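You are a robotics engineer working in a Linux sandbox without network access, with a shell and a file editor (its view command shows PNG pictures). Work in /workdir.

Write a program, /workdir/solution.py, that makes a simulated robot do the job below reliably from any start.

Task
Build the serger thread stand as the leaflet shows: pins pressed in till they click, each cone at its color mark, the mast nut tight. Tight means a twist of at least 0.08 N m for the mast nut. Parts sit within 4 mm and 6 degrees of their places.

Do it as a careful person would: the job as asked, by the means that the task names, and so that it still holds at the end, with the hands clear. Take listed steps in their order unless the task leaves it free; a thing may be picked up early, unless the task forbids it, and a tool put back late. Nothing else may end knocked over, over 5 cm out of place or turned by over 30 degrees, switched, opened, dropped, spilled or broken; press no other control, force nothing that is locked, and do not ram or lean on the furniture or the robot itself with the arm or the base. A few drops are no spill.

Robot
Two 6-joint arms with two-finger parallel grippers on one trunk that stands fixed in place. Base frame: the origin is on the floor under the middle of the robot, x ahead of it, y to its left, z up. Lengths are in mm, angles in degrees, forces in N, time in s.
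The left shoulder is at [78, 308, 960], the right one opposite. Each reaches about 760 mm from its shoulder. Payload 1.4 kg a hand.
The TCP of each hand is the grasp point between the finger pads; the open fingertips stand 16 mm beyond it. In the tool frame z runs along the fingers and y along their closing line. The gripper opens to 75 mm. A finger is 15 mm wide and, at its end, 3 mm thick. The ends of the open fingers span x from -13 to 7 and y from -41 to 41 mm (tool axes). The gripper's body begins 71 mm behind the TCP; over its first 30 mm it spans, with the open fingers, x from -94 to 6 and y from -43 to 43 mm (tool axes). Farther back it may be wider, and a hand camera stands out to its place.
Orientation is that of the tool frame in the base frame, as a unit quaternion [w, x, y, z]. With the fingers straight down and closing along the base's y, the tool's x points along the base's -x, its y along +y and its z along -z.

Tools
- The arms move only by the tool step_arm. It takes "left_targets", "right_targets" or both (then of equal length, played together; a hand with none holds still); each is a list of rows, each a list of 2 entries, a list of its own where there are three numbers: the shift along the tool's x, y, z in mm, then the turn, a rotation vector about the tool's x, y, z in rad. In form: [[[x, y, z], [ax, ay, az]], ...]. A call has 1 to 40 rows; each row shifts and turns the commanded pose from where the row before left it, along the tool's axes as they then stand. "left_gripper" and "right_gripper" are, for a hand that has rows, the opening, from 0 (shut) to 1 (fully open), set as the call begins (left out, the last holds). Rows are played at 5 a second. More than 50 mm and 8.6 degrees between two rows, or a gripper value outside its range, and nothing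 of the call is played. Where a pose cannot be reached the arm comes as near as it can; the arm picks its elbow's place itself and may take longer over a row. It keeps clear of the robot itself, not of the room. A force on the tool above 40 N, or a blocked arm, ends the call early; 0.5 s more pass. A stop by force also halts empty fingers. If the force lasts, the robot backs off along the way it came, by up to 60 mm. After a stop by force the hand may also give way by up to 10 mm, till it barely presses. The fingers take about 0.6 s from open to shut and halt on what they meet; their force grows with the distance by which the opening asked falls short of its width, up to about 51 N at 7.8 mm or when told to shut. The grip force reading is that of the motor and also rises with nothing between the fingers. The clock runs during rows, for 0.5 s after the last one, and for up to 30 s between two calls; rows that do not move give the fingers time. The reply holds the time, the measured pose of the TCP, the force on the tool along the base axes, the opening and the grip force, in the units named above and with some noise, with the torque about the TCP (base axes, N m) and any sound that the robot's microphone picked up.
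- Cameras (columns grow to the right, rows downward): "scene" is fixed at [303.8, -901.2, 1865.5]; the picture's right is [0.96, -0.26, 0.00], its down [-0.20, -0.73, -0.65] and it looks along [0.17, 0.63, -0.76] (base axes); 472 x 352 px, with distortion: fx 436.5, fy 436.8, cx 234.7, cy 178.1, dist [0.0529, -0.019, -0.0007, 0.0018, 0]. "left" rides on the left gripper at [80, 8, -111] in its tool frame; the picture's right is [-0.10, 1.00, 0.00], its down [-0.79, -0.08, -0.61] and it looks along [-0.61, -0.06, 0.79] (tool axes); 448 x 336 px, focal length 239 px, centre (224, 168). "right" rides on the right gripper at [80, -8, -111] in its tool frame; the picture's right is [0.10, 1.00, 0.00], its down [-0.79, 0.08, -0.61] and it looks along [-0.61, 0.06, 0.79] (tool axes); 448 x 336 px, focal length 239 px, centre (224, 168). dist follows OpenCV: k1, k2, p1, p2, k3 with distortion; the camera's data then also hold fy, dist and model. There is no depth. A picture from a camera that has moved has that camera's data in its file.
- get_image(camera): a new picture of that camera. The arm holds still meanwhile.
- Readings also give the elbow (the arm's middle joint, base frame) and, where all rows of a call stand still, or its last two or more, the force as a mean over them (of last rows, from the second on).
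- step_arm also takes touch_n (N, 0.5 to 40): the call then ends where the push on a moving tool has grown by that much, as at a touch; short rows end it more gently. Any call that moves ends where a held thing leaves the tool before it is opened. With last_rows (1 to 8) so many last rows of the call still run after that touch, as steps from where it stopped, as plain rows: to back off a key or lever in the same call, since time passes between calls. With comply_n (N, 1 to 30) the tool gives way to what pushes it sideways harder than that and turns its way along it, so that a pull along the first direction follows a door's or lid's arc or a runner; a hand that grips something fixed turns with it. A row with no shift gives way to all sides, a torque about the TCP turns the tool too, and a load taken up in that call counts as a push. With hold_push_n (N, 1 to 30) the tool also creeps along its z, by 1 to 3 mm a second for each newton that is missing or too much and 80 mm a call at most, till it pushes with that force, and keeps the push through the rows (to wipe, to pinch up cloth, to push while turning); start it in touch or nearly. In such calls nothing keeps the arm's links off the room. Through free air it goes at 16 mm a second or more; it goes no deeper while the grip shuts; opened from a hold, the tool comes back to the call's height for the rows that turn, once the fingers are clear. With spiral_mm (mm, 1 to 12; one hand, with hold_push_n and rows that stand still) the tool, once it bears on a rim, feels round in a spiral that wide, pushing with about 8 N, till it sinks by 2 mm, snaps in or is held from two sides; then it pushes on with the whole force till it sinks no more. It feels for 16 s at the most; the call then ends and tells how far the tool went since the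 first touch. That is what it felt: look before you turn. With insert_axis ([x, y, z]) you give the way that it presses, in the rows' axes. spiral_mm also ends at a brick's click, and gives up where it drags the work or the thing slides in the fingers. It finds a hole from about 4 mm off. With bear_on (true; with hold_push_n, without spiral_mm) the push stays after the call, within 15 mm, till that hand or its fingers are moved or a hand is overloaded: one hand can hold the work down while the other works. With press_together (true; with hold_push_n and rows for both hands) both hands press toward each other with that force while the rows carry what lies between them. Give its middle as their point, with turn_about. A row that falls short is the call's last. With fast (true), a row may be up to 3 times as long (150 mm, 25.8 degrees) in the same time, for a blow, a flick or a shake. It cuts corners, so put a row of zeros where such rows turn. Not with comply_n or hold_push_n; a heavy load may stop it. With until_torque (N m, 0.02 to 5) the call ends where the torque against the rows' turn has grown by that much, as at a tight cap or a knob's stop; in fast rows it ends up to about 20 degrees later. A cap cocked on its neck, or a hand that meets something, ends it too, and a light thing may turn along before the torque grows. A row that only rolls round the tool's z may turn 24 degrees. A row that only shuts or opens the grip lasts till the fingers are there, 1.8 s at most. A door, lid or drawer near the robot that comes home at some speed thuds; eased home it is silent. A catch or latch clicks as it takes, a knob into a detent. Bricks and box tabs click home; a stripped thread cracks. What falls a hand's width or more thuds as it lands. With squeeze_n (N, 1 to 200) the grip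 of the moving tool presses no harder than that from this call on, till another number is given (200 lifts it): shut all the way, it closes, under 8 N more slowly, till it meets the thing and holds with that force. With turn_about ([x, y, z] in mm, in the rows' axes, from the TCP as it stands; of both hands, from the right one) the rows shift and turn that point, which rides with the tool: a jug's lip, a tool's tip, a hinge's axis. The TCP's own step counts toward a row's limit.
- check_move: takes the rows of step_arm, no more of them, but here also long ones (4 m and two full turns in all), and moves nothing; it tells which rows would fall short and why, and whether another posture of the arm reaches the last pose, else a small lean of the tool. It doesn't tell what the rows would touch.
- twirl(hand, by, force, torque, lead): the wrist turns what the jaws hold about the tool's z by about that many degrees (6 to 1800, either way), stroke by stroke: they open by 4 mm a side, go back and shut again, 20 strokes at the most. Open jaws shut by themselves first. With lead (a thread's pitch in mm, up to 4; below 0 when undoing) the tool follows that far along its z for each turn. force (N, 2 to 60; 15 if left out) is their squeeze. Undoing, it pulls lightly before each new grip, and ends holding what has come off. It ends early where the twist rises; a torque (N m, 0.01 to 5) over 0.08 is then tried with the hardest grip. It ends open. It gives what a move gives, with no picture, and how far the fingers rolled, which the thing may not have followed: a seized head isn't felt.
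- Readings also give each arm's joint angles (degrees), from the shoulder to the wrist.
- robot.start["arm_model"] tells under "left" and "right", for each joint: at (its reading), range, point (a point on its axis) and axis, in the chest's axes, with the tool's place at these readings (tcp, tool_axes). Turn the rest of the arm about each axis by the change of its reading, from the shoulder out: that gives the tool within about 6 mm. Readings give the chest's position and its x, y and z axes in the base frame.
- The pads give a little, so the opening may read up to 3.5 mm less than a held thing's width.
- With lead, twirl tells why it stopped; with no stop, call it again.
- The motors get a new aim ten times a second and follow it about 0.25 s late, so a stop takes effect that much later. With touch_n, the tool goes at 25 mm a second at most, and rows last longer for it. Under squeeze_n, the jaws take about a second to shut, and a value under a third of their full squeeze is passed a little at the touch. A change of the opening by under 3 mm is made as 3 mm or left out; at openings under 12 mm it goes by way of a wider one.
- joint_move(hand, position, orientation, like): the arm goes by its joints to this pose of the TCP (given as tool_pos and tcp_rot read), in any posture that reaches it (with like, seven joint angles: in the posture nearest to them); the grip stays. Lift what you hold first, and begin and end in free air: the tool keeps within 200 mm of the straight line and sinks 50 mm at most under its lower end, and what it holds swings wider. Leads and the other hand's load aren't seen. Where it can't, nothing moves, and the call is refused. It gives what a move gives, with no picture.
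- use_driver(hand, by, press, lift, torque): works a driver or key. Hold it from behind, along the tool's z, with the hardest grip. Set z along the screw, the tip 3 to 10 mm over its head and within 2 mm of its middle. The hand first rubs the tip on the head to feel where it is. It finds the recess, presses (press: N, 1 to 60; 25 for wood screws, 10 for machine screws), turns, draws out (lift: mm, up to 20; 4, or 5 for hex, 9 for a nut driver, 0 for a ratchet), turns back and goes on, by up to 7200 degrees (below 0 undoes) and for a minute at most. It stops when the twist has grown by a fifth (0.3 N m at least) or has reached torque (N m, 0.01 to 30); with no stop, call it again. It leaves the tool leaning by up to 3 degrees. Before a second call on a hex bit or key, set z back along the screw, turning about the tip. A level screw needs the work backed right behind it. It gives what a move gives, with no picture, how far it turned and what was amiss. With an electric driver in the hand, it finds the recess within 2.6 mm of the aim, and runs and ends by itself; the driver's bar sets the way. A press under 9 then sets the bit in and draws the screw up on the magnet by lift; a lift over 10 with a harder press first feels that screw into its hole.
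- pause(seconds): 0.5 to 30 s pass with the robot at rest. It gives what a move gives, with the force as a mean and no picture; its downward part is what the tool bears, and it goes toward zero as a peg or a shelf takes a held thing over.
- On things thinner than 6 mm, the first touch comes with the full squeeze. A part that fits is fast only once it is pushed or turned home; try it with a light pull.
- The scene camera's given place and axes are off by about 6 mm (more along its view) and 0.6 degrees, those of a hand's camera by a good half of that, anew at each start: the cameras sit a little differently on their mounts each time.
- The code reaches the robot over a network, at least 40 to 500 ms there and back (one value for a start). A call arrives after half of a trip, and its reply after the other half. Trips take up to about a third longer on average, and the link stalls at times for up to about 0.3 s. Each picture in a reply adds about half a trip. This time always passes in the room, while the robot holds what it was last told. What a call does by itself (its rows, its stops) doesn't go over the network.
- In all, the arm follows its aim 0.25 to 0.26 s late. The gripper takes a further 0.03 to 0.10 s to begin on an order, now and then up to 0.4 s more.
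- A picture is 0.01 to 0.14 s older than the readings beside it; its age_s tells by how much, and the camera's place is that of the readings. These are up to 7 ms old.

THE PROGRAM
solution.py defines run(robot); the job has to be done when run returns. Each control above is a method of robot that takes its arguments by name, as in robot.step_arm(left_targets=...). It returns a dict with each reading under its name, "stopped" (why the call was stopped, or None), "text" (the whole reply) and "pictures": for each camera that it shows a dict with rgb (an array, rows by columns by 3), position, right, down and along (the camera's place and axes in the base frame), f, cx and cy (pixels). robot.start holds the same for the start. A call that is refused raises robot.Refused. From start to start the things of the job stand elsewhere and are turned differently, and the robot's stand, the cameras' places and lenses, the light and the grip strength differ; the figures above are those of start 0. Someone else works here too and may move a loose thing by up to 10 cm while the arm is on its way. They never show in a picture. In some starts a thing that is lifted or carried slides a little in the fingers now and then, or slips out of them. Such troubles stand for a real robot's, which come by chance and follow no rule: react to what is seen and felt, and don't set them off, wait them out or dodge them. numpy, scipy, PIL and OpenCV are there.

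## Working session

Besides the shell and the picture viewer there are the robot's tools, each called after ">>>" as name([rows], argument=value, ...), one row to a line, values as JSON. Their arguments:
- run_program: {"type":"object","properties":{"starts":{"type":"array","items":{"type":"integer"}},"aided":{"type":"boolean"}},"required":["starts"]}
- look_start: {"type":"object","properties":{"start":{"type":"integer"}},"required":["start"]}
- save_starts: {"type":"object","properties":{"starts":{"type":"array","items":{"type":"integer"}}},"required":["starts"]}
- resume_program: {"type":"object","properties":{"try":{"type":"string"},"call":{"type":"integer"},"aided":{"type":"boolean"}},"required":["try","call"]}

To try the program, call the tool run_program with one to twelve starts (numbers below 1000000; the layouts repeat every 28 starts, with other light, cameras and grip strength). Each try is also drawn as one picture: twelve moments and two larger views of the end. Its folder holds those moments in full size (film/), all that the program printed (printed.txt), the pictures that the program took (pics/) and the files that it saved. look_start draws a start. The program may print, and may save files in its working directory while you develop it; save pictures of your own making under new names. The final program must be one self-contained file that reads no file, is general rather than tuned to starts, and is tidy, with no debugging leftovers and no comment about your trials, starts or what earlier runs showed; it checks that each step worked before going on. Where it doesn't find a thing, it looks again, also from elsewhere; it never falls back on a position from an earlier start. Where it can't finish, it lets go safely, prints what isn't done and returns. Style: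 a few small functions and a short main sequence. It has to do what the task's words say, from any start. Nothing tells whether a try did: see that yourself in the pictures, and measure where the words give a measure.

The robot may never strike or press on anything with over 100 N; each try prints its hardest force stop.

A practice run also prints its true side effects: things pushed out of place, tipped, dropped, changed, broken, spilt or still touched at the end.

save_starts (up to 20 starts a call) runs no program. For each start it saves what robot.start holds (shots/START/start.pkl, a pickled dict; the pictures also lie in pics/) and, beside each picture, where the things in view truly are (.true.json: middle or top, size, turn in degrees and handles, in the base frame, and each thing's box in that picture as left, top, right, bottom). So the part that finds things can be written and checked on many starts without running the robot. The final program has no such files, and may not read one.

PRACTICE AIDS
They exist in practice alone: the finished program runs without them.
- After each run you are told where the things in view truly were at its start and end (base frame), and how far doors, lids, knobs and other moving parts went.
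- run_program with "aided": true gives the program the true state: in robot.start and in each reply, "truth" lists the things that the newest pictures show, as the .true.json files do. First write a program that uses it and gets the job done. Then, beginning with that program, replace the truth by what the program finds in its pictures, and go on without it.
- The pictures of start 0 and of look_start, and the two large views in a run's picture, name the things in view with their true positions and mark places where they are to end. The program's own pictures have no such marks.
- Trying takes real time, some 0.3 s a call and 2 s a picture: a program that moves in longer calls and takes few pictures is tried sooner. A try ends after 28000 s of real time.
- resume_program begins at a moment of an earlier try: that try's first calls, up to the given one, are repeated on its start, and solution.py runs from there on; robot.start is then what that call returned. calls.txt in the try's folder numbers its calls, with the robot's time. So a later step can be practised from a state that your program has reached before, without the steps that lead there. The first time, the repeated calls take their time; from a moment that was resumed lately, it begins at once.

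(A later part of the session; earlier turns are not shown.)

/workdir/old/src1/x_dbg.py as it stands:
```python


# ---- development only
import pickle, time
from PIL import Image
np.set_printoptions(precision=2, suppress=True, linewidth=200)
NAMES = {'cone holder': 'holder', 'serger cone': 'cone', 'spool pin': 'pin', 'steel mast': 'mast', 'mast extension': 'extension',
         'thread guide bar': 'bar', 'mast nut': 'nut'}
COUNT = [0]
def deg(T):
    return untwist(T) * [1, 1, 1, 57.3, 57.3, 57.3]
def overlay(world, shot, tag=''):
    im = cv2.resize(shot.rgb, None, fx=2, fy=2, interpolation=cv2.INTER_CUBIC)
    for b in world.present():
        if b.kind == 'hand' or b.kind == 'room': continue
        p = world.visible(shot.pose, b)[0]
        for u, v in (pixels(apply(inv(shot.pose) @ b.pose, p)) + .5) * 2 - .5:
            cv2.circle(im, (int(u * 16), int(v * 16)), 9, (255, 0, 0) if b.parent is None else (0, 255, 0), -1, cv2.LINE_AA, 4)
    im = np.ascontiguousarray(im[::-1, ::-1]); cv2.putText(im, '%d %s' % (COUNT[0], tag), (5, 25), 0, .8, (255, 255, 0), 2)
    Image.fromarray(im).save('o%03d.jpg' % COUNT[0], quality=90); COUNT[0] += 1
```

```bash
cd /workdir; cat src/g_find.py; cat src/x_dbg.py src/x_log.py
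```

```text
# ---------------------------------------------------------------- finding things

def fixture(world, kind, solids, parent=None):
    body = Body(world, kind, shift(), spread(0, 0), parent)
    Shape.__init__(body, solids)
    return body


def mat_pose(arms, shots):
    """The rectangle that covers the most pink and the least wood, in the robot's frame."""
    uv, votes, bins = grid(np.arange(4, 448, 6), np.arange(4, 336, 6)), [], np.arange(-1200, 1201, 10)
    for arm, shot in zip(arms, shots):
        camera = arm.local @ arm.camera.local
        rays = np.c_[(uv - CENTRE) / FOCAL, np.ones(len(uv))] @ camera[:3, :3].T
        pink, wood, _, dark = (sample(shot.colours, layer, uv) for layer in range(4))
        points = camera[:3, 3] + rays * (HEIGHT - camera[2, 3]) / rays[:, 2:]
        votes.append(np.c_[points, pink - wood - .15][(rays[:, 2] < -.2) & (dark == 0)])
    votes, options = np.vstack(votes), []
    for yaw in range(-30, 31, 3):
        x, y, _ = apply(turn('z', -yaw), votes[:, :3]).T
        cells = np.histogram2d(x, y, (bins, bins), weights=votes[:, 3])[0]
        cover = cv2.GaussianBlur(cv2.boxFilter(cells, -1, (MAT[1] // 5, MAT[0] // 5), normalize=False), (0, 0), 1.5)
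        i, j = np.unravel_index(cover.argmax(), cover.shape)
        options.append((cover.max(), turn('z', yaw) @ shift(bins[i], bins[j], HEIGHT)))
    return max(options, key=lambda o: o[0])[1]


def find_board(world, shots):
    """Finds the mat with the base and the racks on it, from higher up if need be."""
    for attempt in range(6):
        board = mat_pose(world.arms, shots)
        world.trunk.put(inv(board), adjoint(board) @ spread((20, 20, 3), (.3, .3, 3)) @ adjoint(board).T)
        for body in world.fixed:
            body.known = True
        if all(world.update(shot, arm.camera, world.fixed, []) for arm, shot in zip(world.arms, shots)):
            return
        for body in world.fixed:
            body.known = False
        for arm in world.arms:
            arm.travel(world.trunk.pose @ shift(280, arm.side * (180 + 40 * attempt), 1070) @ turn('y', -4 * attempt) @ DOWN)
        shots = [arm.snap() for arm in world.arms]
    raise Trouble('cannot find the base')


def map_world(robot):
    """Sets up the map: the arms, their cameras by the fingers in view, the board and what has to be kept clear of."""
    world = World()
    world.trunk = Body(world, 'trunk', shift(), spread(0, 0))
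    world.arms = [Arm(world, robot, world.trunk, name) for name in ('left', 'right')]
    world.fixed, world.parts = [fixture(world, kind, SHAPES[kind]) for kind in ('mat', 'racks', 'base')], []
    shots = [Shot(robot.start['pictures'][arm.name]['rgb']) for arm in world.arms]
    for arm, shot in zip(world.arms, shots):
        tips = fixture(world, 'fingers', fingers(arm.opening), arm)
        for _ in range(2):
            world.update(shot, arm.camera, [tips], [])
        tips.known = False
    find_board(world, shots)
    fixture(world, 'ground', [box((-205, 600), (-700, 700), (-60, TABLE), 500), box((-175, 175), (-420, 420), (-60, -.2), 500)])
    fixture(world, 'ground', [box((-100, 165), (-460, 460), (500, 861), 500)], world.trunk)
    fixture(world, 'leaflet', [box((230, 600), (-400, 220), (TABLE, 300), 500)])
    return world, shots


def view(arm, target, swing=0, tilt=0, distance=330, floor=150):
    """Looks at the target, with the hand swung round it and tilted by about so many degrees."""
    turns, tilts, far = arm.world.random.uniform((-80, -15, .7), (80, 55, 1.5), (2000, 3)).T
    x, y, _ = target - (arm.parent.pose @ arm.root)[:3, 3]
    cameras = turn('z', np.degrees(np.arctan2(y, x)) + turns) @ turn('y', -tilts) @ DOWN @ arm.camera.local
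    cameras[:, :3, 3] = target - distance * far[:, None] * (cameras[:, :3, :3] @ (0, -.3, .95))
    tools = cameras @ inv(arm.camera.local)
    q, room = arm.rough(tools)
    costs = abs(turns - swing) / 50 + abs(tilts - tilt) / 50 + 3 * abs(far - 1) + (10 - room).clip(0) / 5
    for k in np.argsort(np.where((room > 4) & (tools[:, 2, 3] > floor), costs, np.inf))[:60]:
        if room[k] > 4 and clearance(arm.outline(q[k], arm.opening)[0], arm.obstacles()) > 19:
            arm.travel(tools[k])
            return look(arm)


CELL, STOREY = 5, 7  # the search's steps across the table and upward
CELLS = np.stack(np.meshgrid(np.arange(-195, 400, CELL), np.arange(-545, 560, CELL), indexing='ij'), -1)


def top_at(x, y):
    """The height of the table, the mat or the base."""
    return np.select([(abs(x - ROW) < 50) & (abs(y) < 180), (abs(x) < MAT[0]) & (abs(y) < MAT[1])], [DECK, 0], TABLE)


@functools.lru_cache(None)
def postures(kind):
    """Each way in which a part can rest on a top: its poses by heading, with points inside it and around it."""
    shape, random = Shape(SHAPES[kind]), np.random.default_rng(0)
    hull = Solid(np.vstack([s.corners for s in shape.solids]) - shape.middle, 500)
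    points = random.uniform(shape.low - 14, shape.high + 14, (5000, 3))
    depth, found = np.min([s.distance(points) for s in shape.solids], axis=0), []
    for ray in (0, 0, -1), (1, 0, 0), (0, 0, 1):
        *normal, drop = hull.planes[(hull.planes[:, :3] @ ray / -hull.planes[:, 3]).argmax()]
        axis = unit(np.cross(normal, (0, 0, -1)) + (1e-6, 0, 0))
        pose = twist(np.r_[0, 0, -drop, axis * np.arccos(-normal[2])]) @ shift(*-shape.middle)
        step = np.clip(450 / norm(apply(pose, shape.edges[:, :3])[:, :2], axis=1).max(), 0, 30)
        around = points[(depth > 7) & (depth < 14) & (apply(pose, points)[:, 2] > 2)]
        found.append((turn('z', np.arange(0, GRIPS[kind][0] if ray[2] else 360, step)) @ pose, points[depth < -2.5][:40], around[:40]))
    return found


def colour_space(part, shots, storeys):
    """For places above the top: the share of the pictures that show the part's colour there."""
    world, heights = part.world, np.arange(storeys)[:, None, None] * STOREY + top_at(*CELLS.T).T
    points = np.c_[np.tile(CELLS.reshape(-1, 2), (storeys, 1)), heights.ravel()]
    seen = [apply(inv(shot.pose), points) for shot in shots]
    inside = np.array([(abs(pixels(p) - CENTRE) < CENTRE).all(1) & (p[:, 2] > 0) for p in seen])
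    hits = inside * np.array([sample(shot.colours, part.layer, pixels(p)) for shot, p in zip(shots, seen)])
    some = np.flatnonzero(hits.any(0))
    things = [b for b in world.present() if b.kind != 'hand']
    for k, shot in enumerate(shots):
        eye, ahead = shot.pose[:3, 3], some[inside[k, some]]
        inside[k, ahead] = ~covered(eye, points[ahead], things + shot.hands)
        ahead = np.flatnonzero(hits[k] * inside[k])
        inside[k, ahead] = ~covered(eye, 3 * points[ahead] - 2 * eye, [b for b in things if b.colour == part.colour])
    return ((hits * inside).sum(0) / (inside.sum(0) + .3)).reshape(heights.shape).astype(np.float32)


def guesses(part, shots, near):
    """For each posture, the poses at which the part would fill a patch of its colour best, either way round."""
    kinds = postures(part.kind)
    space = np.pad(colour_space(part, shots, int(max(part.high[2], 2 * part.high[0]) + 18) // STOREY), ((0, 2), (40, 40), (40, 40)))
    for poses, inside, around in kinds:
        scores = np.zeros((len(poses), *CELLS.shape[:2]), np.float32)
        for score, pose in zip(scores, poses):
            for points, weight in (inside, 1), (around, -.6):
                for i, j, k in (apply(pose, points) / (CELL, CELL, STOREY) + (40.5, 40.5, .5)).astype(int):
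                    score += space[k, i:i + score.shape[0], j:j + score.shape[1]] * np.float32(weight / len(points))
        best = scores.max(0) * ((CELLS[..., 0] < 235) | (CELLS[..., 1] > 190))
        best *= 1 if near is None else norm(CELLS - near[:2], axis=2) < 150
        for _ in range(3):
            i, j = np.unravel_index(best.argmax(), best.shape)
            for way in (0, 180)[:1 + (abs(poses[0, 2, 2]) < .9)] if best[i, j] > .25 else ():
                yield shift(*CELLS[i, j], top_at(*CELLS[i, j])) @ turn('z', way) @ poses[scores[:, i, j].argmax()]
            best[norm(CELLS - CELLS[i, j], axis=2) < 35] = 0


def sight(part, shot):
    """What a picture would show of a part. Edges within its silhouette count less."""
    T, others = inv(shot.pose) @ part.pose, [b for b in part.world.present() if b.kind != 'hand'] + shot.hands
    points, normals, weights, layers = part.world.visible(shot.pose, part, others)
    beside = 2 * (apply(T, points) + np.c_[normals, 0 * weights] * 2)
    inner = covered(shot.pose[:3, 3], apply(shot.pose, beside), [part])
    return shot, T, points, normals, weights * np.where(inner, .3, 1), layers


def refine(part, pose, shots):
    """Fits a guessed pose to the pictures that show the most of it; returns its score and the pose.
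    Free on a level top the part cannot tilt; on a step or against something it can."""
    others = [b for b in part.world.present() if b.kind not in ('mat', 'ground', 'leaflet', 'hand')]
    balls, turns = part.balls(), 900 / norm(part.high - part.low)
    tops = top_at(*(apply(pose, balls[:, :3])[:, :2] * [[[1.02]], [[.98]]]).T)
    level = np.ptp(tops) == 0 and clearance(carried(shift(z=6) @ pose, balls), others) > 2
    doubt = spread((6, 6, .4), (.5, .5, turns)) if level else spread((6, 6, 5), turns)
    for size in 1, .7, .5, .3:
        part.local = pose
        sights = sorted([sight(part, shot) for shot in shots], key=lambda s: -s[4].sum())[:4]
        sights = [s for s in sights if s[4].sum() > 5]
        if not sights:
            return 0, pose
        A = adjoint(inv(pose) @ shift(*apply(pose, [part.middle])[0]))
        step, score = part.world.climb(A @ doubt @ A.T * size ** 2, sights, 200)
        pose, shots = pose @ twist(step), [s[0] for s in sights]
    score *= (1 - 8 / (8 + sum(s[4].sum() for s in sights))) * (1 if len(sights) > 1 else .55)
    return score - .03 * (1 - pose[2, 2]) - .1 * max(-4 - clearance(carried(pose, balls), others), 0), pose


def locate(part, shots, near=None):
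    """Searches the pictures for a part that is not on the map; returns whether it is now."""
    part.known, part.parent, before = False, None, part.local
    part.options = [(0, before)] + [refine(part, pose, shots) for pose in guesses(part, shots, near)]
    score, pose = max(part.options, key=lambda o: o[0])
    part.put(pose, spread(1.5, 150 / norm(part.high - part.low)))
    part.known, part.score = score > .6, score
    return part.known


# ---- development only
import pickle, time, sys, types, glob, os, traceback
from PIL import Image
np.set_printoptions(precision=2, suppress=True, linewidth=200)
NAMES = {'cone holder': 'holder', 'serger cone': 'cone', 'spool pin': 'pin', 'steel mast': 'mast', 'mast extension': 'extension',
         'thread guide bar': 'bar', 'mast nut': 'nut'}
COUNT = [0]
def deg(T):
    return untwist(T) * [1, 1, 1, 57.3, 57.3, 57.3]
def overlay(world, shot, tag=''):
    im = cv2.resize(shot.rgb, None, fx=2, fy=2, interpolation=cv2.INTER_CUBIC)
    for b in world.present():
        if b.kind in ('hand', 'ground', 'leaflet'): continue
        p = world.visible(shot.pose, b)[0]
        for u, v in (pixels(apply(inv(shot.pose) @ b.pose, p)) + .5) * 2 - .5:
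            cv2.circle(im, (int(u * 16), int(v * 16)), 9, (255, 0, 0) if b.parent is None else (0, 255, 0), -1, cv2.LINE_AA, 4)
    im = np.ascontiguousarray(im[::-1, ::-1]); cv2.putText(im, '%d %s' % (COUNT[0], tag), (5, 25), 0, .8, (255, 255, 0), 2)
    Image.fromarray(im).save('o%03d.jpg' % COUNT[0], quality=88); COUNT[0] += 1

class Proxy:
    def __init__(self, robot, n=0): self._r, self.start, self.Refused, self.n, self.last = robot, robot.start, robot.Refused, n, robot.start
    def __getattr__(self, k):
        def f(**a):
            r = getattr(self._r, k)(**a); self.n += 1
            if 't' in r: self.last = r
            odd = [l for l in r['text'].split('\n') if k != 'get_image' and not l.startswith(('left', 'right', 'chest', 't:', 'stops so', 'stopped in', 'truth')) and l.strip()]
            if odd or r.get('stopped'): print('      #%d %s: %s | %s' % (self.n, k, r.get('stopped'), ' '.join(odd)[:300]))
            return r
        return f

class Pick(pickle.Pickler):
    def persistent_id(self, o):
        if isinstance(o, Proxy): return 'robot'
        if isinstance(o, type) and globals().get(o.__name__) is o: return 'class ' + o.__name__
def checkpoint(w, tag):
    n = w.arms[0].robot.n
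    with open('ck%04d.pkl' % n, 'wb') as f: Pick(f).dump((w, COUNT[0]))
    print('CHECKPOINT', n, tag, 't', w.arms[0].robot.last['t'])
def restore(robot, folder, n):
    proxy = Proxy(robot, n)
    class U(pickle.Unpickler):
        def persistent_load(self, k): return proxy if k == 'robot' else globals()[k[6:]]
    w, COUNT[0] = U(open('/workdir/runs/%s/ck%04d.pkl' % (folder, n), 'rb')).load()
    return w

def wrap(owner, name, after=None, before=None):
    get = (lambda: owner[name]) if isinstance(owner, dict) else (lambda: getattr(owner, name))
    f = get()
    def g(*a, **k):
        s = before(*a, **k) if before else None
        r = f(*a, **k)
        if after: after(r, s, *a, **k)
        return r
    if isinstance(owner, dict): owner[name] = g
    else: setattr(owner, name, g)

def _look(shot, s, arm, *loose):
    w = arm.world; bs = list(dict.fromkeys(w.fixed + list(loose) + [a.load for a in w.arms if a.load]))
    print('  look', COUNT[0], '#%d' % arm.robot.n, arm.name, 'tool', deg(inv(s[0]) @ arm.pose), ' '.join('%s %.2f' % (b.kind, b.match) for b in bs if b.seen > 4),
          *['| %s %s' % (b.kind, deg(inv(s[1][b]) @ b.local)) for b in bs if b not in w.fixed and b in s[1]])
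    if shot.pose is None: print('  NO FIT'); shot.pose = arm.camera.pose; overlay(w, shot, arm.name); shot.pose = None
    else: overlay(w, shot, arm.name)
wrap(globals(), 'look', _look, lambda arm, *l: (arm.pose, {b: b.local for b in arm.world.parts}))
def _rel(m): return deg(inv(m.host.pose @ m.seat) @ m.part.pose)
wrap(Mating, 'hover', lambda r, s, m: print('    hover', np.array(m.offset), _rel(m), 'calls', m.arm.robot.n - s, 'trim', m.arm.trim), lambda m: m.arm.robot.n)
wrap(Mating, 'push', lambda r, s, m, h, f, rock=0: print('    push #%d to %.1f with %.0f:' % (m.arm.robot.n, h[-1], f), _rel(m), 'F', m.arm.force, 'open', m.arm.opening))
wrap(globals(), 'seize', lambda r, s, g, p: print('   seized', p.kind, 'width', g.arm.opening, 'of', g.width, 'miss', deg(inv(p.pose @ g.tool) @ g.arm.pose)))
def _gr(g, p): return '%s at %s dir %s w %.0f' % (g.arm.name, g.tool[:3, 3].round(), g.tool[:3, 2], g.width) if g else ''
wrap(globals(), 'fetch', None, lambda p, how: print(' fetch', p.kind, p.pose[:3, 3].round(), 'score %.2f' % how.score, _gr(how.first, p), '->', _gr(how.second, p), '' if how.meeting is None else how.meeting[:3, 3].round()))
wrap(globals(), 'put_down', None, lambda arm, rest: print(' put down at', rest[:3, 3]))
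wrap(globals(), 'plan_strokes', lambda r, s, nut, seat: print(' strokes', _gr(r[0], nut), r[1]))
wrap(globals(), 'look_at_top', lambda r, s, arm, nut, bar: print('    top: nut', nut.pose[:3, 3], 'bar', bar.pose[:3, 3], 'heading %.1f' % heading(bar.pose)))
def _follow(r, s, arm, poses, force=0, point=0):
    if len(poses) > 8 and force == 2 and not arm.load: print('    stroke #%d torque' % arm.robot.n, arm.torque, 'miss', deg(inv(poses[-1]) @ arm.pose), 'open', arm.opening)
wrap(Arm, 'follow', _follow)
```

```bash
cd /workdir; cat src/x_exp.py src/x_run.py src/x_survey.py; cat t14.py; cat brief.py mont.py t7.py; ls runs; ls runs/023 runs/023/* | head -40
```

```text
def setup(robot):
    robot = Proxy(robot); w = World(); tr = robot.start['truth']
    m = [t for t in tr if t['name'] == 'steel mast'][0]['centre']; w.o = o = np.array([m[0] + 65, m[1] + 240, 751.])
    w.trunk = Body(w, 'trunk', shift(*-o), spread(3, .3))
    w.arms = [Arm(w, robot, w.trunk, n) for n in ('left', 'right')]
    w.fixed = [Body(w, k, shift(), spread(0, 0)) for k in ('mat', 'racks', 'base')]
    g = Body(w, 'ground', shift(), spread(0, 0)); Shape.__init__(g, [box((-205, 600), (-700, 700), (-60, TABLE), 500), box((-175, 175), (-420, 420), (-60, -.2), 500), box((-100-o[0], 165-o[0]), (-460-o[1], 460-o[1]), (-200, 110), 500)])
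    g = Body(w, 'leaflet', shift(), spread(0, 0)); Shape.__init__(g, [box((230, 600), (-400, 220), (TABLE, 300), 500)])
    w.parts = []; seen = set()
    for t in tr:
        k = NAMES.get(t['name'])
        if k in (None, 'pin', 'extension') or (k, tuple(t['centre'])) in seen: continue
        seen.add((k, tuple(t['centre']))); h = Shape(SHAPES[k]).high[2]; c = t['centre'] - o
        T = shift(*c) @ turn('z', t['yaw'] + 90 if k == 'bar' else 0)
        if k == 'cone' and t['tilt'] > 5: T = T @ turn('z', (t['yaw'] % 180) - 90)
        if t['tilt'] > 5: T = T @ (turn('y', t['tilt']) if c[0] > 170 else turn('x', t['tilt']))
        w.parts.append(Body(w, k, T @ shift(z=-h / 2), spread((.7, .7, .3), (.1, .1, 1 if k == 'bar' else .1) if t['tilt'] < 5 else 4)))
    w.parts += [Body(w, 'pin', shift(*xy, 2), spread(.3, .3)) for xy in RACK] + [Body(w, 'extension', shift(*BLOCKS['extension']), spread(.3, .3))]
    for arm in w.arms:
        f = Body(w, 'fingers', shift(), spread(0, 0), arm); Shape.__init__(f, fingers(75))
        s = Shot(robot.start['pictures'][arm.name]['rgb'])
        for _ in range(2): w.update(s, arm.camera, [f], [])
        f.known = False
    for arm in w.arms:
        s = arm.side
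        for tg, tilt in (((0, s * 230, 0), 15), ((30, s * 120, 0), 30)):
            for d in (300, 260, 220):
                T = aimed(arm, tg, d + 40, tilt)
                if arm.rough(T)[1] > 4: break
            else: continue
            arm.travel(T); look(arm)
        arm.park()
    return w

def aimed(arm, target, dist=260, tilt=25, dyaw=0):
    root = (arm.parent.pose @ arm.root)[:3, 3]; yaw = np.degrees(np.arctan2(target[1] - root[1], target[0] - root[0])) + dyaw
    R = turn('z', yaw) @ turn('y', -tilt) @ DOWN @ arm.camera.local
    R[:3, 3] = np.array(target) - R[:3, :3] @ (0, -.25 * dist, dist)
    return R @ inv(arm.camera.local)

def todo(w, k): return [p for p in w.parts if p.kind == k and not p.done]
def get(w, k): return [p for p in w.parts if p.kind == k][0]

def run(robot):
    w = setup(robot); base = w.fixed[2]; ys = [-56, 56, -138, 138]
    try:
        pins = [install(todo(w, 'pin'), base, shift(ROW, y, DECK - 12)) for y in ys]; checkpoint(w, 'pins')
        for pin in pins: install(todo(w, 'holder'), pin, shift(z=12))
        checkpoint(w, 'holders')
        for pin in pins: install(sorted(todo(w, 'cone'), key=lambda p: p.pose[0, 3])[:1], pin, shift(z=15.9))
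        checkpoint(w, 'cones')
        mast = install(todo(w, 'mast'), base, shift(ROW, 0, 22))
        ext = install(todo(w, 'extension'), mast, shift(z=90)); checkpoint(w, 'ext')
        bar = install(todo(w, 'bar'), ext, inv(ext.pose) @ shift(*ext.pose[:3, 3]) @ shift(z=89.8)); checkpoint(w, 'bar')
        nut = install(todo(w, 'nut'), ext, shift(z=107.8)); checkpoint(w, 'nut')
        tighten(nut, bar)
        for arm in w.arms: arm.park()
        print('ALL DONE')
    except Trouble: traceback.print_exc(file=sys.stdout)
    for _ in range(2500): print(end=' ')

def run(robot):
    robot = Proxy(robot); tr = robot.start['truth']
    w, shots = map_world(robot)
    rec = [dict(rgb=s.rgb, pose=s.pose, hands=[(a.pose, a.opening) for a in w.arms], tag='start') for s in shots]
    for xy in RACK: w.parts.append(Body(w, 'pin', shift(*xy, 2), spread(.5, .5)))
    for k, xy in BLOCKS.items(): w.parts.append(Body(w, k, shift(*xy), spread(.5, .5)))
    m = [t for t in tr if t['name'] == 'steel mast'][0]['centre']; o = np.array([m[0] + 65, m[1] + 240, 751.])
    def keep(s, tag):
        if s is None: print('no view', tag)
        else: rec.append(dict(rgb=s.rgb, pose=s.pose, hands=[(a.pose, a.opening) for a in w.arms], tag=tag))
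    arm = w.arms[1]; w.arms[0].park()
    for x, y, swing in [(20, -300, 40), (-60, -380, -30)]: keep(view(arm, np.array([x, y, 0.]), swing), 'survey')
    for t in tr:
        k = NAMES.get(t['name'])
        if k == 'holder': w.parts.append(Body(w, k, shift(*(t['centre'] - o)) @ shift(z=-17), spread(1, 3)))
    nuts = [t for t in tr if t['name'] == 'mast nut']
    for swing, tilt in ((-60, 30), (0, 0), (0, 35), (60, 30)): keep(view(arm, nuts[0]['centre'] - o, swing, tilt, 150, 35), 'nut')
    pickle.dump(rec, open('rec.pkl', 'wb'))
    which = {565: ('mast', (-70, 20)), 465: ('extension', (40, -90)), 415: ('pin', (45, 90)), 515: ('extension', (-90, -60))}[int(o[0])]
    if o[1] == 30 and o[0] == 465: which = ('mast', (30, -100))
    part = [p for p in w.parts if p.kind == which[0]][0]
    here = ratings(part, part.pose, 30); goal = shift(*which[1], 70) @ turn('x', 20)
    a = fetch(part, plan(part, here, ratings(part, goal, 10)))
    a.travel(goal @ best_spin(a, goal, 10) @ inv(part.local)); let_go(a); part.known = False
    a.other.park()
    for swing, tilt in ((-40, 10), (0, 25), (40, 10)): keep(view(a, np.array([*which[1], 0.]), swing, tilt, 300), part.kind)
    pickle.dump(rec, open('rec.pkl', 'wb'))
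    for _ in range(2500): print(end=' ')
from t12 import *
def bore_signs(nut, shots):
    out=[]
    a=np.arange(12)*np.pi/6
    for shot in shots:
        T=inv(shot.pose)@nut.pose; eye=inv(T)[:3,3]
        z=0 if eye[2]<0 else 16
        facing=abs(unit(eye-(0,0,z))[2])
        g=shot.rgb.astype(np.float32).mean(2)
        tone=lambda pts: cv2.remap(g,pixels(apply(T,pts))[None].astype(np.float32),None,cv2.INTER_LINEAR)[0]
        disc=np.c_[grid(np.arange(-3,3.1,1),np.arange(-3,3.1,1)),np.full(49,z)]
        ring=np.c_[7.5*np.cos(a),7.5*np.sin(a),np.full(12,z)]
        out.append('%s %.2f r %.2f (%.0f)'%('foot' if z==0 else 'top ',facing,np.percentile(tone(disc),15)/np.percentile(tone(ring),30),np.percentile(tone(ring),30)))
    return out
ims=[]
for s in (28,33,36,44,48,50):
    w,shots=mk(s); ns=[x for x in shots if x.tag=='nut']
    p=Body(w,'nut',shift(),spread(0,0)); w.parts.append(p)
    t=[t for t in tl.truth(s%28) if t['name']=='mast nut'][0]
    locate(p,ns,t['centre']-tl.origin(s%28))
    print(s,'%.2f'%p.score,err(s,p),p.pose[:3,2],np.sort([sc for sc,T in p.options])[::-1][:6],bore_signs(p,ns))
    for sh in ns:
        u0,v0=pixels(apply(inv(sh.pose)@p.pose,[p.middle]))[0].astype(int)-36
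        im=tl.up(np.ascontiguousarray(sh.rgb[v0:v0+72,u0:u0+72]),3)
        for u,v in (pixels(apply(inv(sh.pose)@p.pose,outline(p,inv(sh.pose)@p.pose)[0]))-(u0,v0)+.5)*3-.5: cv2.circle(im,(int(u*16),int(v*16)),10,(0,255,255),-1,cv2.LINE_AA,4)
        ims.append(im[::-1,::-1])
tl.save(tl.grid(ims,8),'b')
import sys,re,glob
for d in sorted(glob.glob('runs/%s*'%sys.argv[1])):
    print('==',d); out=''
    for l in open(d+'/printed.txt'):
        if l.startswith(' fetch'): m=re.search(r'fetch (\w+).*score (\S+) (.)',l); out+='\n %s %s %s%s:'%(m[1],m[2],m[3],'>' if re.search(r'-> [lr]',l) else '')
        elif l.startswith('    push'):
            m=re.search(r'to (\S+) with (\d+): \[(.*?)\]',l)
            if int(m[2]): out+=' %s@%.0f'%(m[2],float(m[3].split()[2]))
        elif 'snap' in l: out+=' SNAP'
        elif l.startswith('    stroke'): out+=' %.2f'%float(re.search(r'torque \[(.*?)\]',l)[1].split(',')[2])
        elif l.startswith('    top'): m=re.search(r'nut \[(.*?)\].*heading (\S+)',l); out+=' (%.1f %s)'%(float(m[1].split()[2])-213.8,m[2])
        elif l.startswith('  look'): last=l.split()[1]
        elif l.startswith(('   seized',)): out+=' o'+last
        elif l.startswith(('    hover','CHECK')) or not l.strip(): pass
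        else: out+='\n   '+l.strip()[:170]
    print(out)
import sys,glob
from tools import *
d=sys.argv[1]; ids=[int(a) for a in sys.argv[3:]]; cols=int(sys.argv[2])
ims=[np.array(Image.open(glob.glob(f'runs/{d}*/o{i:03d}.jpg')[0])) for i in ids]
g=grid(ims,cols)
if g.shape[1]>1900: g=cv2.resize(g,None,fx=1900/g.shape[1],fy=1900/g.shape[1],interpolation=cv2.INTER_AREA)
save(g,'a')
import sys,time
exec(''.join(open('src/'+f).read() for f in ('a_geo.py','b_shapes.py','c_map.py','d_arm.py','e_plan.py','x_dbg.py')))
import tools as tl
class R: pass
def mk(s):
    r=R(); r.start=tl.load(s); o=tl.origin(s); w=World()
    w.trunk=Body(w,'trunk',shift(*-o),spread(3,.3)); w.arms=[Arm(w,r,w.trunk,n) for n in ('left','right')]
    w.fixed=[Body(w,k,shift(),spread(0,0)) for k in ('mat','racks','base')]
    g=Body(w,'ground',shift(),spread(0,0)); Shape.__init__(g,[box((-205,600),(-700,700),(-60,TABLE),500),box((-175,175),(-420,420),(-60,0),500),box((-100-o[0],165-o[0]),(-460-o[1],460-o[1]),(-200,110),500)])
    w.parts=[]
    for t in tl.truth(s):
        k=NAMES.get(t['name'])
        if k in (None,'pin','extension'): continue
        h=Shape(SHAPES[k]).high[2]; c=t['centre']-o
        T=shift(*c)@turn('z',t['yaw']+90 if k=='bar' else 0)
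        if t['tilt']>5: T=T@(turn('y',t['tilt']) if c[0]>170 else turn('x',t['tilt']))
        w.parts.append(Body(w,k,T@shift(z=-h/2),spread(0,0)))
    w.parts+=[Body(w,'pin',shift(*xy,2),spread(0,0)) for xy in RACK]+[Body(w,'extension',shift(*BLOCKS['extension']),spread(0,0))]
    return w
def desc(p):
    if p is None: return 'NONE'
    return '%.2f %s%s'%(p.score,p.first.arm.name[0],'>' if p.second else '')
if __name__=='__main__':
  for s in map(int,sys.argv[1:]):
    w=mk(s); t0=time.time(); out=[]
    ys=[-56,56,-138,138]
    jobs=[('pin',shift(ROW,y,DECK-12),20,30) for y in ys]+[('holder',shift(ROW,y,DECK),90,0) for y in ys]+[('cone',shift(ROW,y,DECK+4),86,0) for y in ys]+[('mast',shift(ROW,0,22),32,0),('extension',shift(ROW,0,112),30,0),('bar',shift(ROW,0,201.8),32,0),('nut',shift(ROW,0,213.8),20,0)]
    for kind,goal,rise,force in jobs:
        free=[p for p in w.parts if p.kind==kind and not p.done]
        if kind=='cone': free=sorted(free,key=lambda p:p.pose[0,3])[:1]
        there=ratings(free[0],goal,rise,force)
        opts=[(p,ratings(p,p.pose,30)) for p in free]
        p,here=max(opts,key=lambda o:(max(q.score for q in plan_direct(o[0],o[1],there)),max(h.max() for h in o[1])))
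        pl=plan(p,here,there); txt=desc(pl)
        if pl.score<.35:
            sc,f,rest=plan_relay(p,here,there); txt+=' (here %.2f %.2f there %.2f %.2f; relay %.2f %s)'%(here[0].max(),here[1].max(),there[0].max(),there[1].max(),sc,desc(f))
        out.append(kind[0]+' '+txt); p.local=goal; p.done=True
    print(s,'%.0fs'%(time.time()-t0),' | '.join(out),flush=True)
002_start1
004_start0
005_start0
005_start25
005_start7
006_start25
007_start25
007_start3
008_start25
009_start17
009_start25
010_start17
010_start25
011_start25
012_start19
012_start25
013_start0
013_start25
014_start25
015_start25
016_start25
017_start25
018_start25
019_start0
019_start5
020_start0
020_start5
021_start0
021_start5
022_start0
022_start12
022_start15
022_start16
022_start18
022_start2
022_start22
022_start24
022_start5
022_start6
022_start8
022_start9
023_start28
023_start33
023_start36
023_start44
023_start48
023_start50ls: cannot access 'runs/023': No such file or directory
ls: cannot access 'runs/023/*': No such file or directory
```

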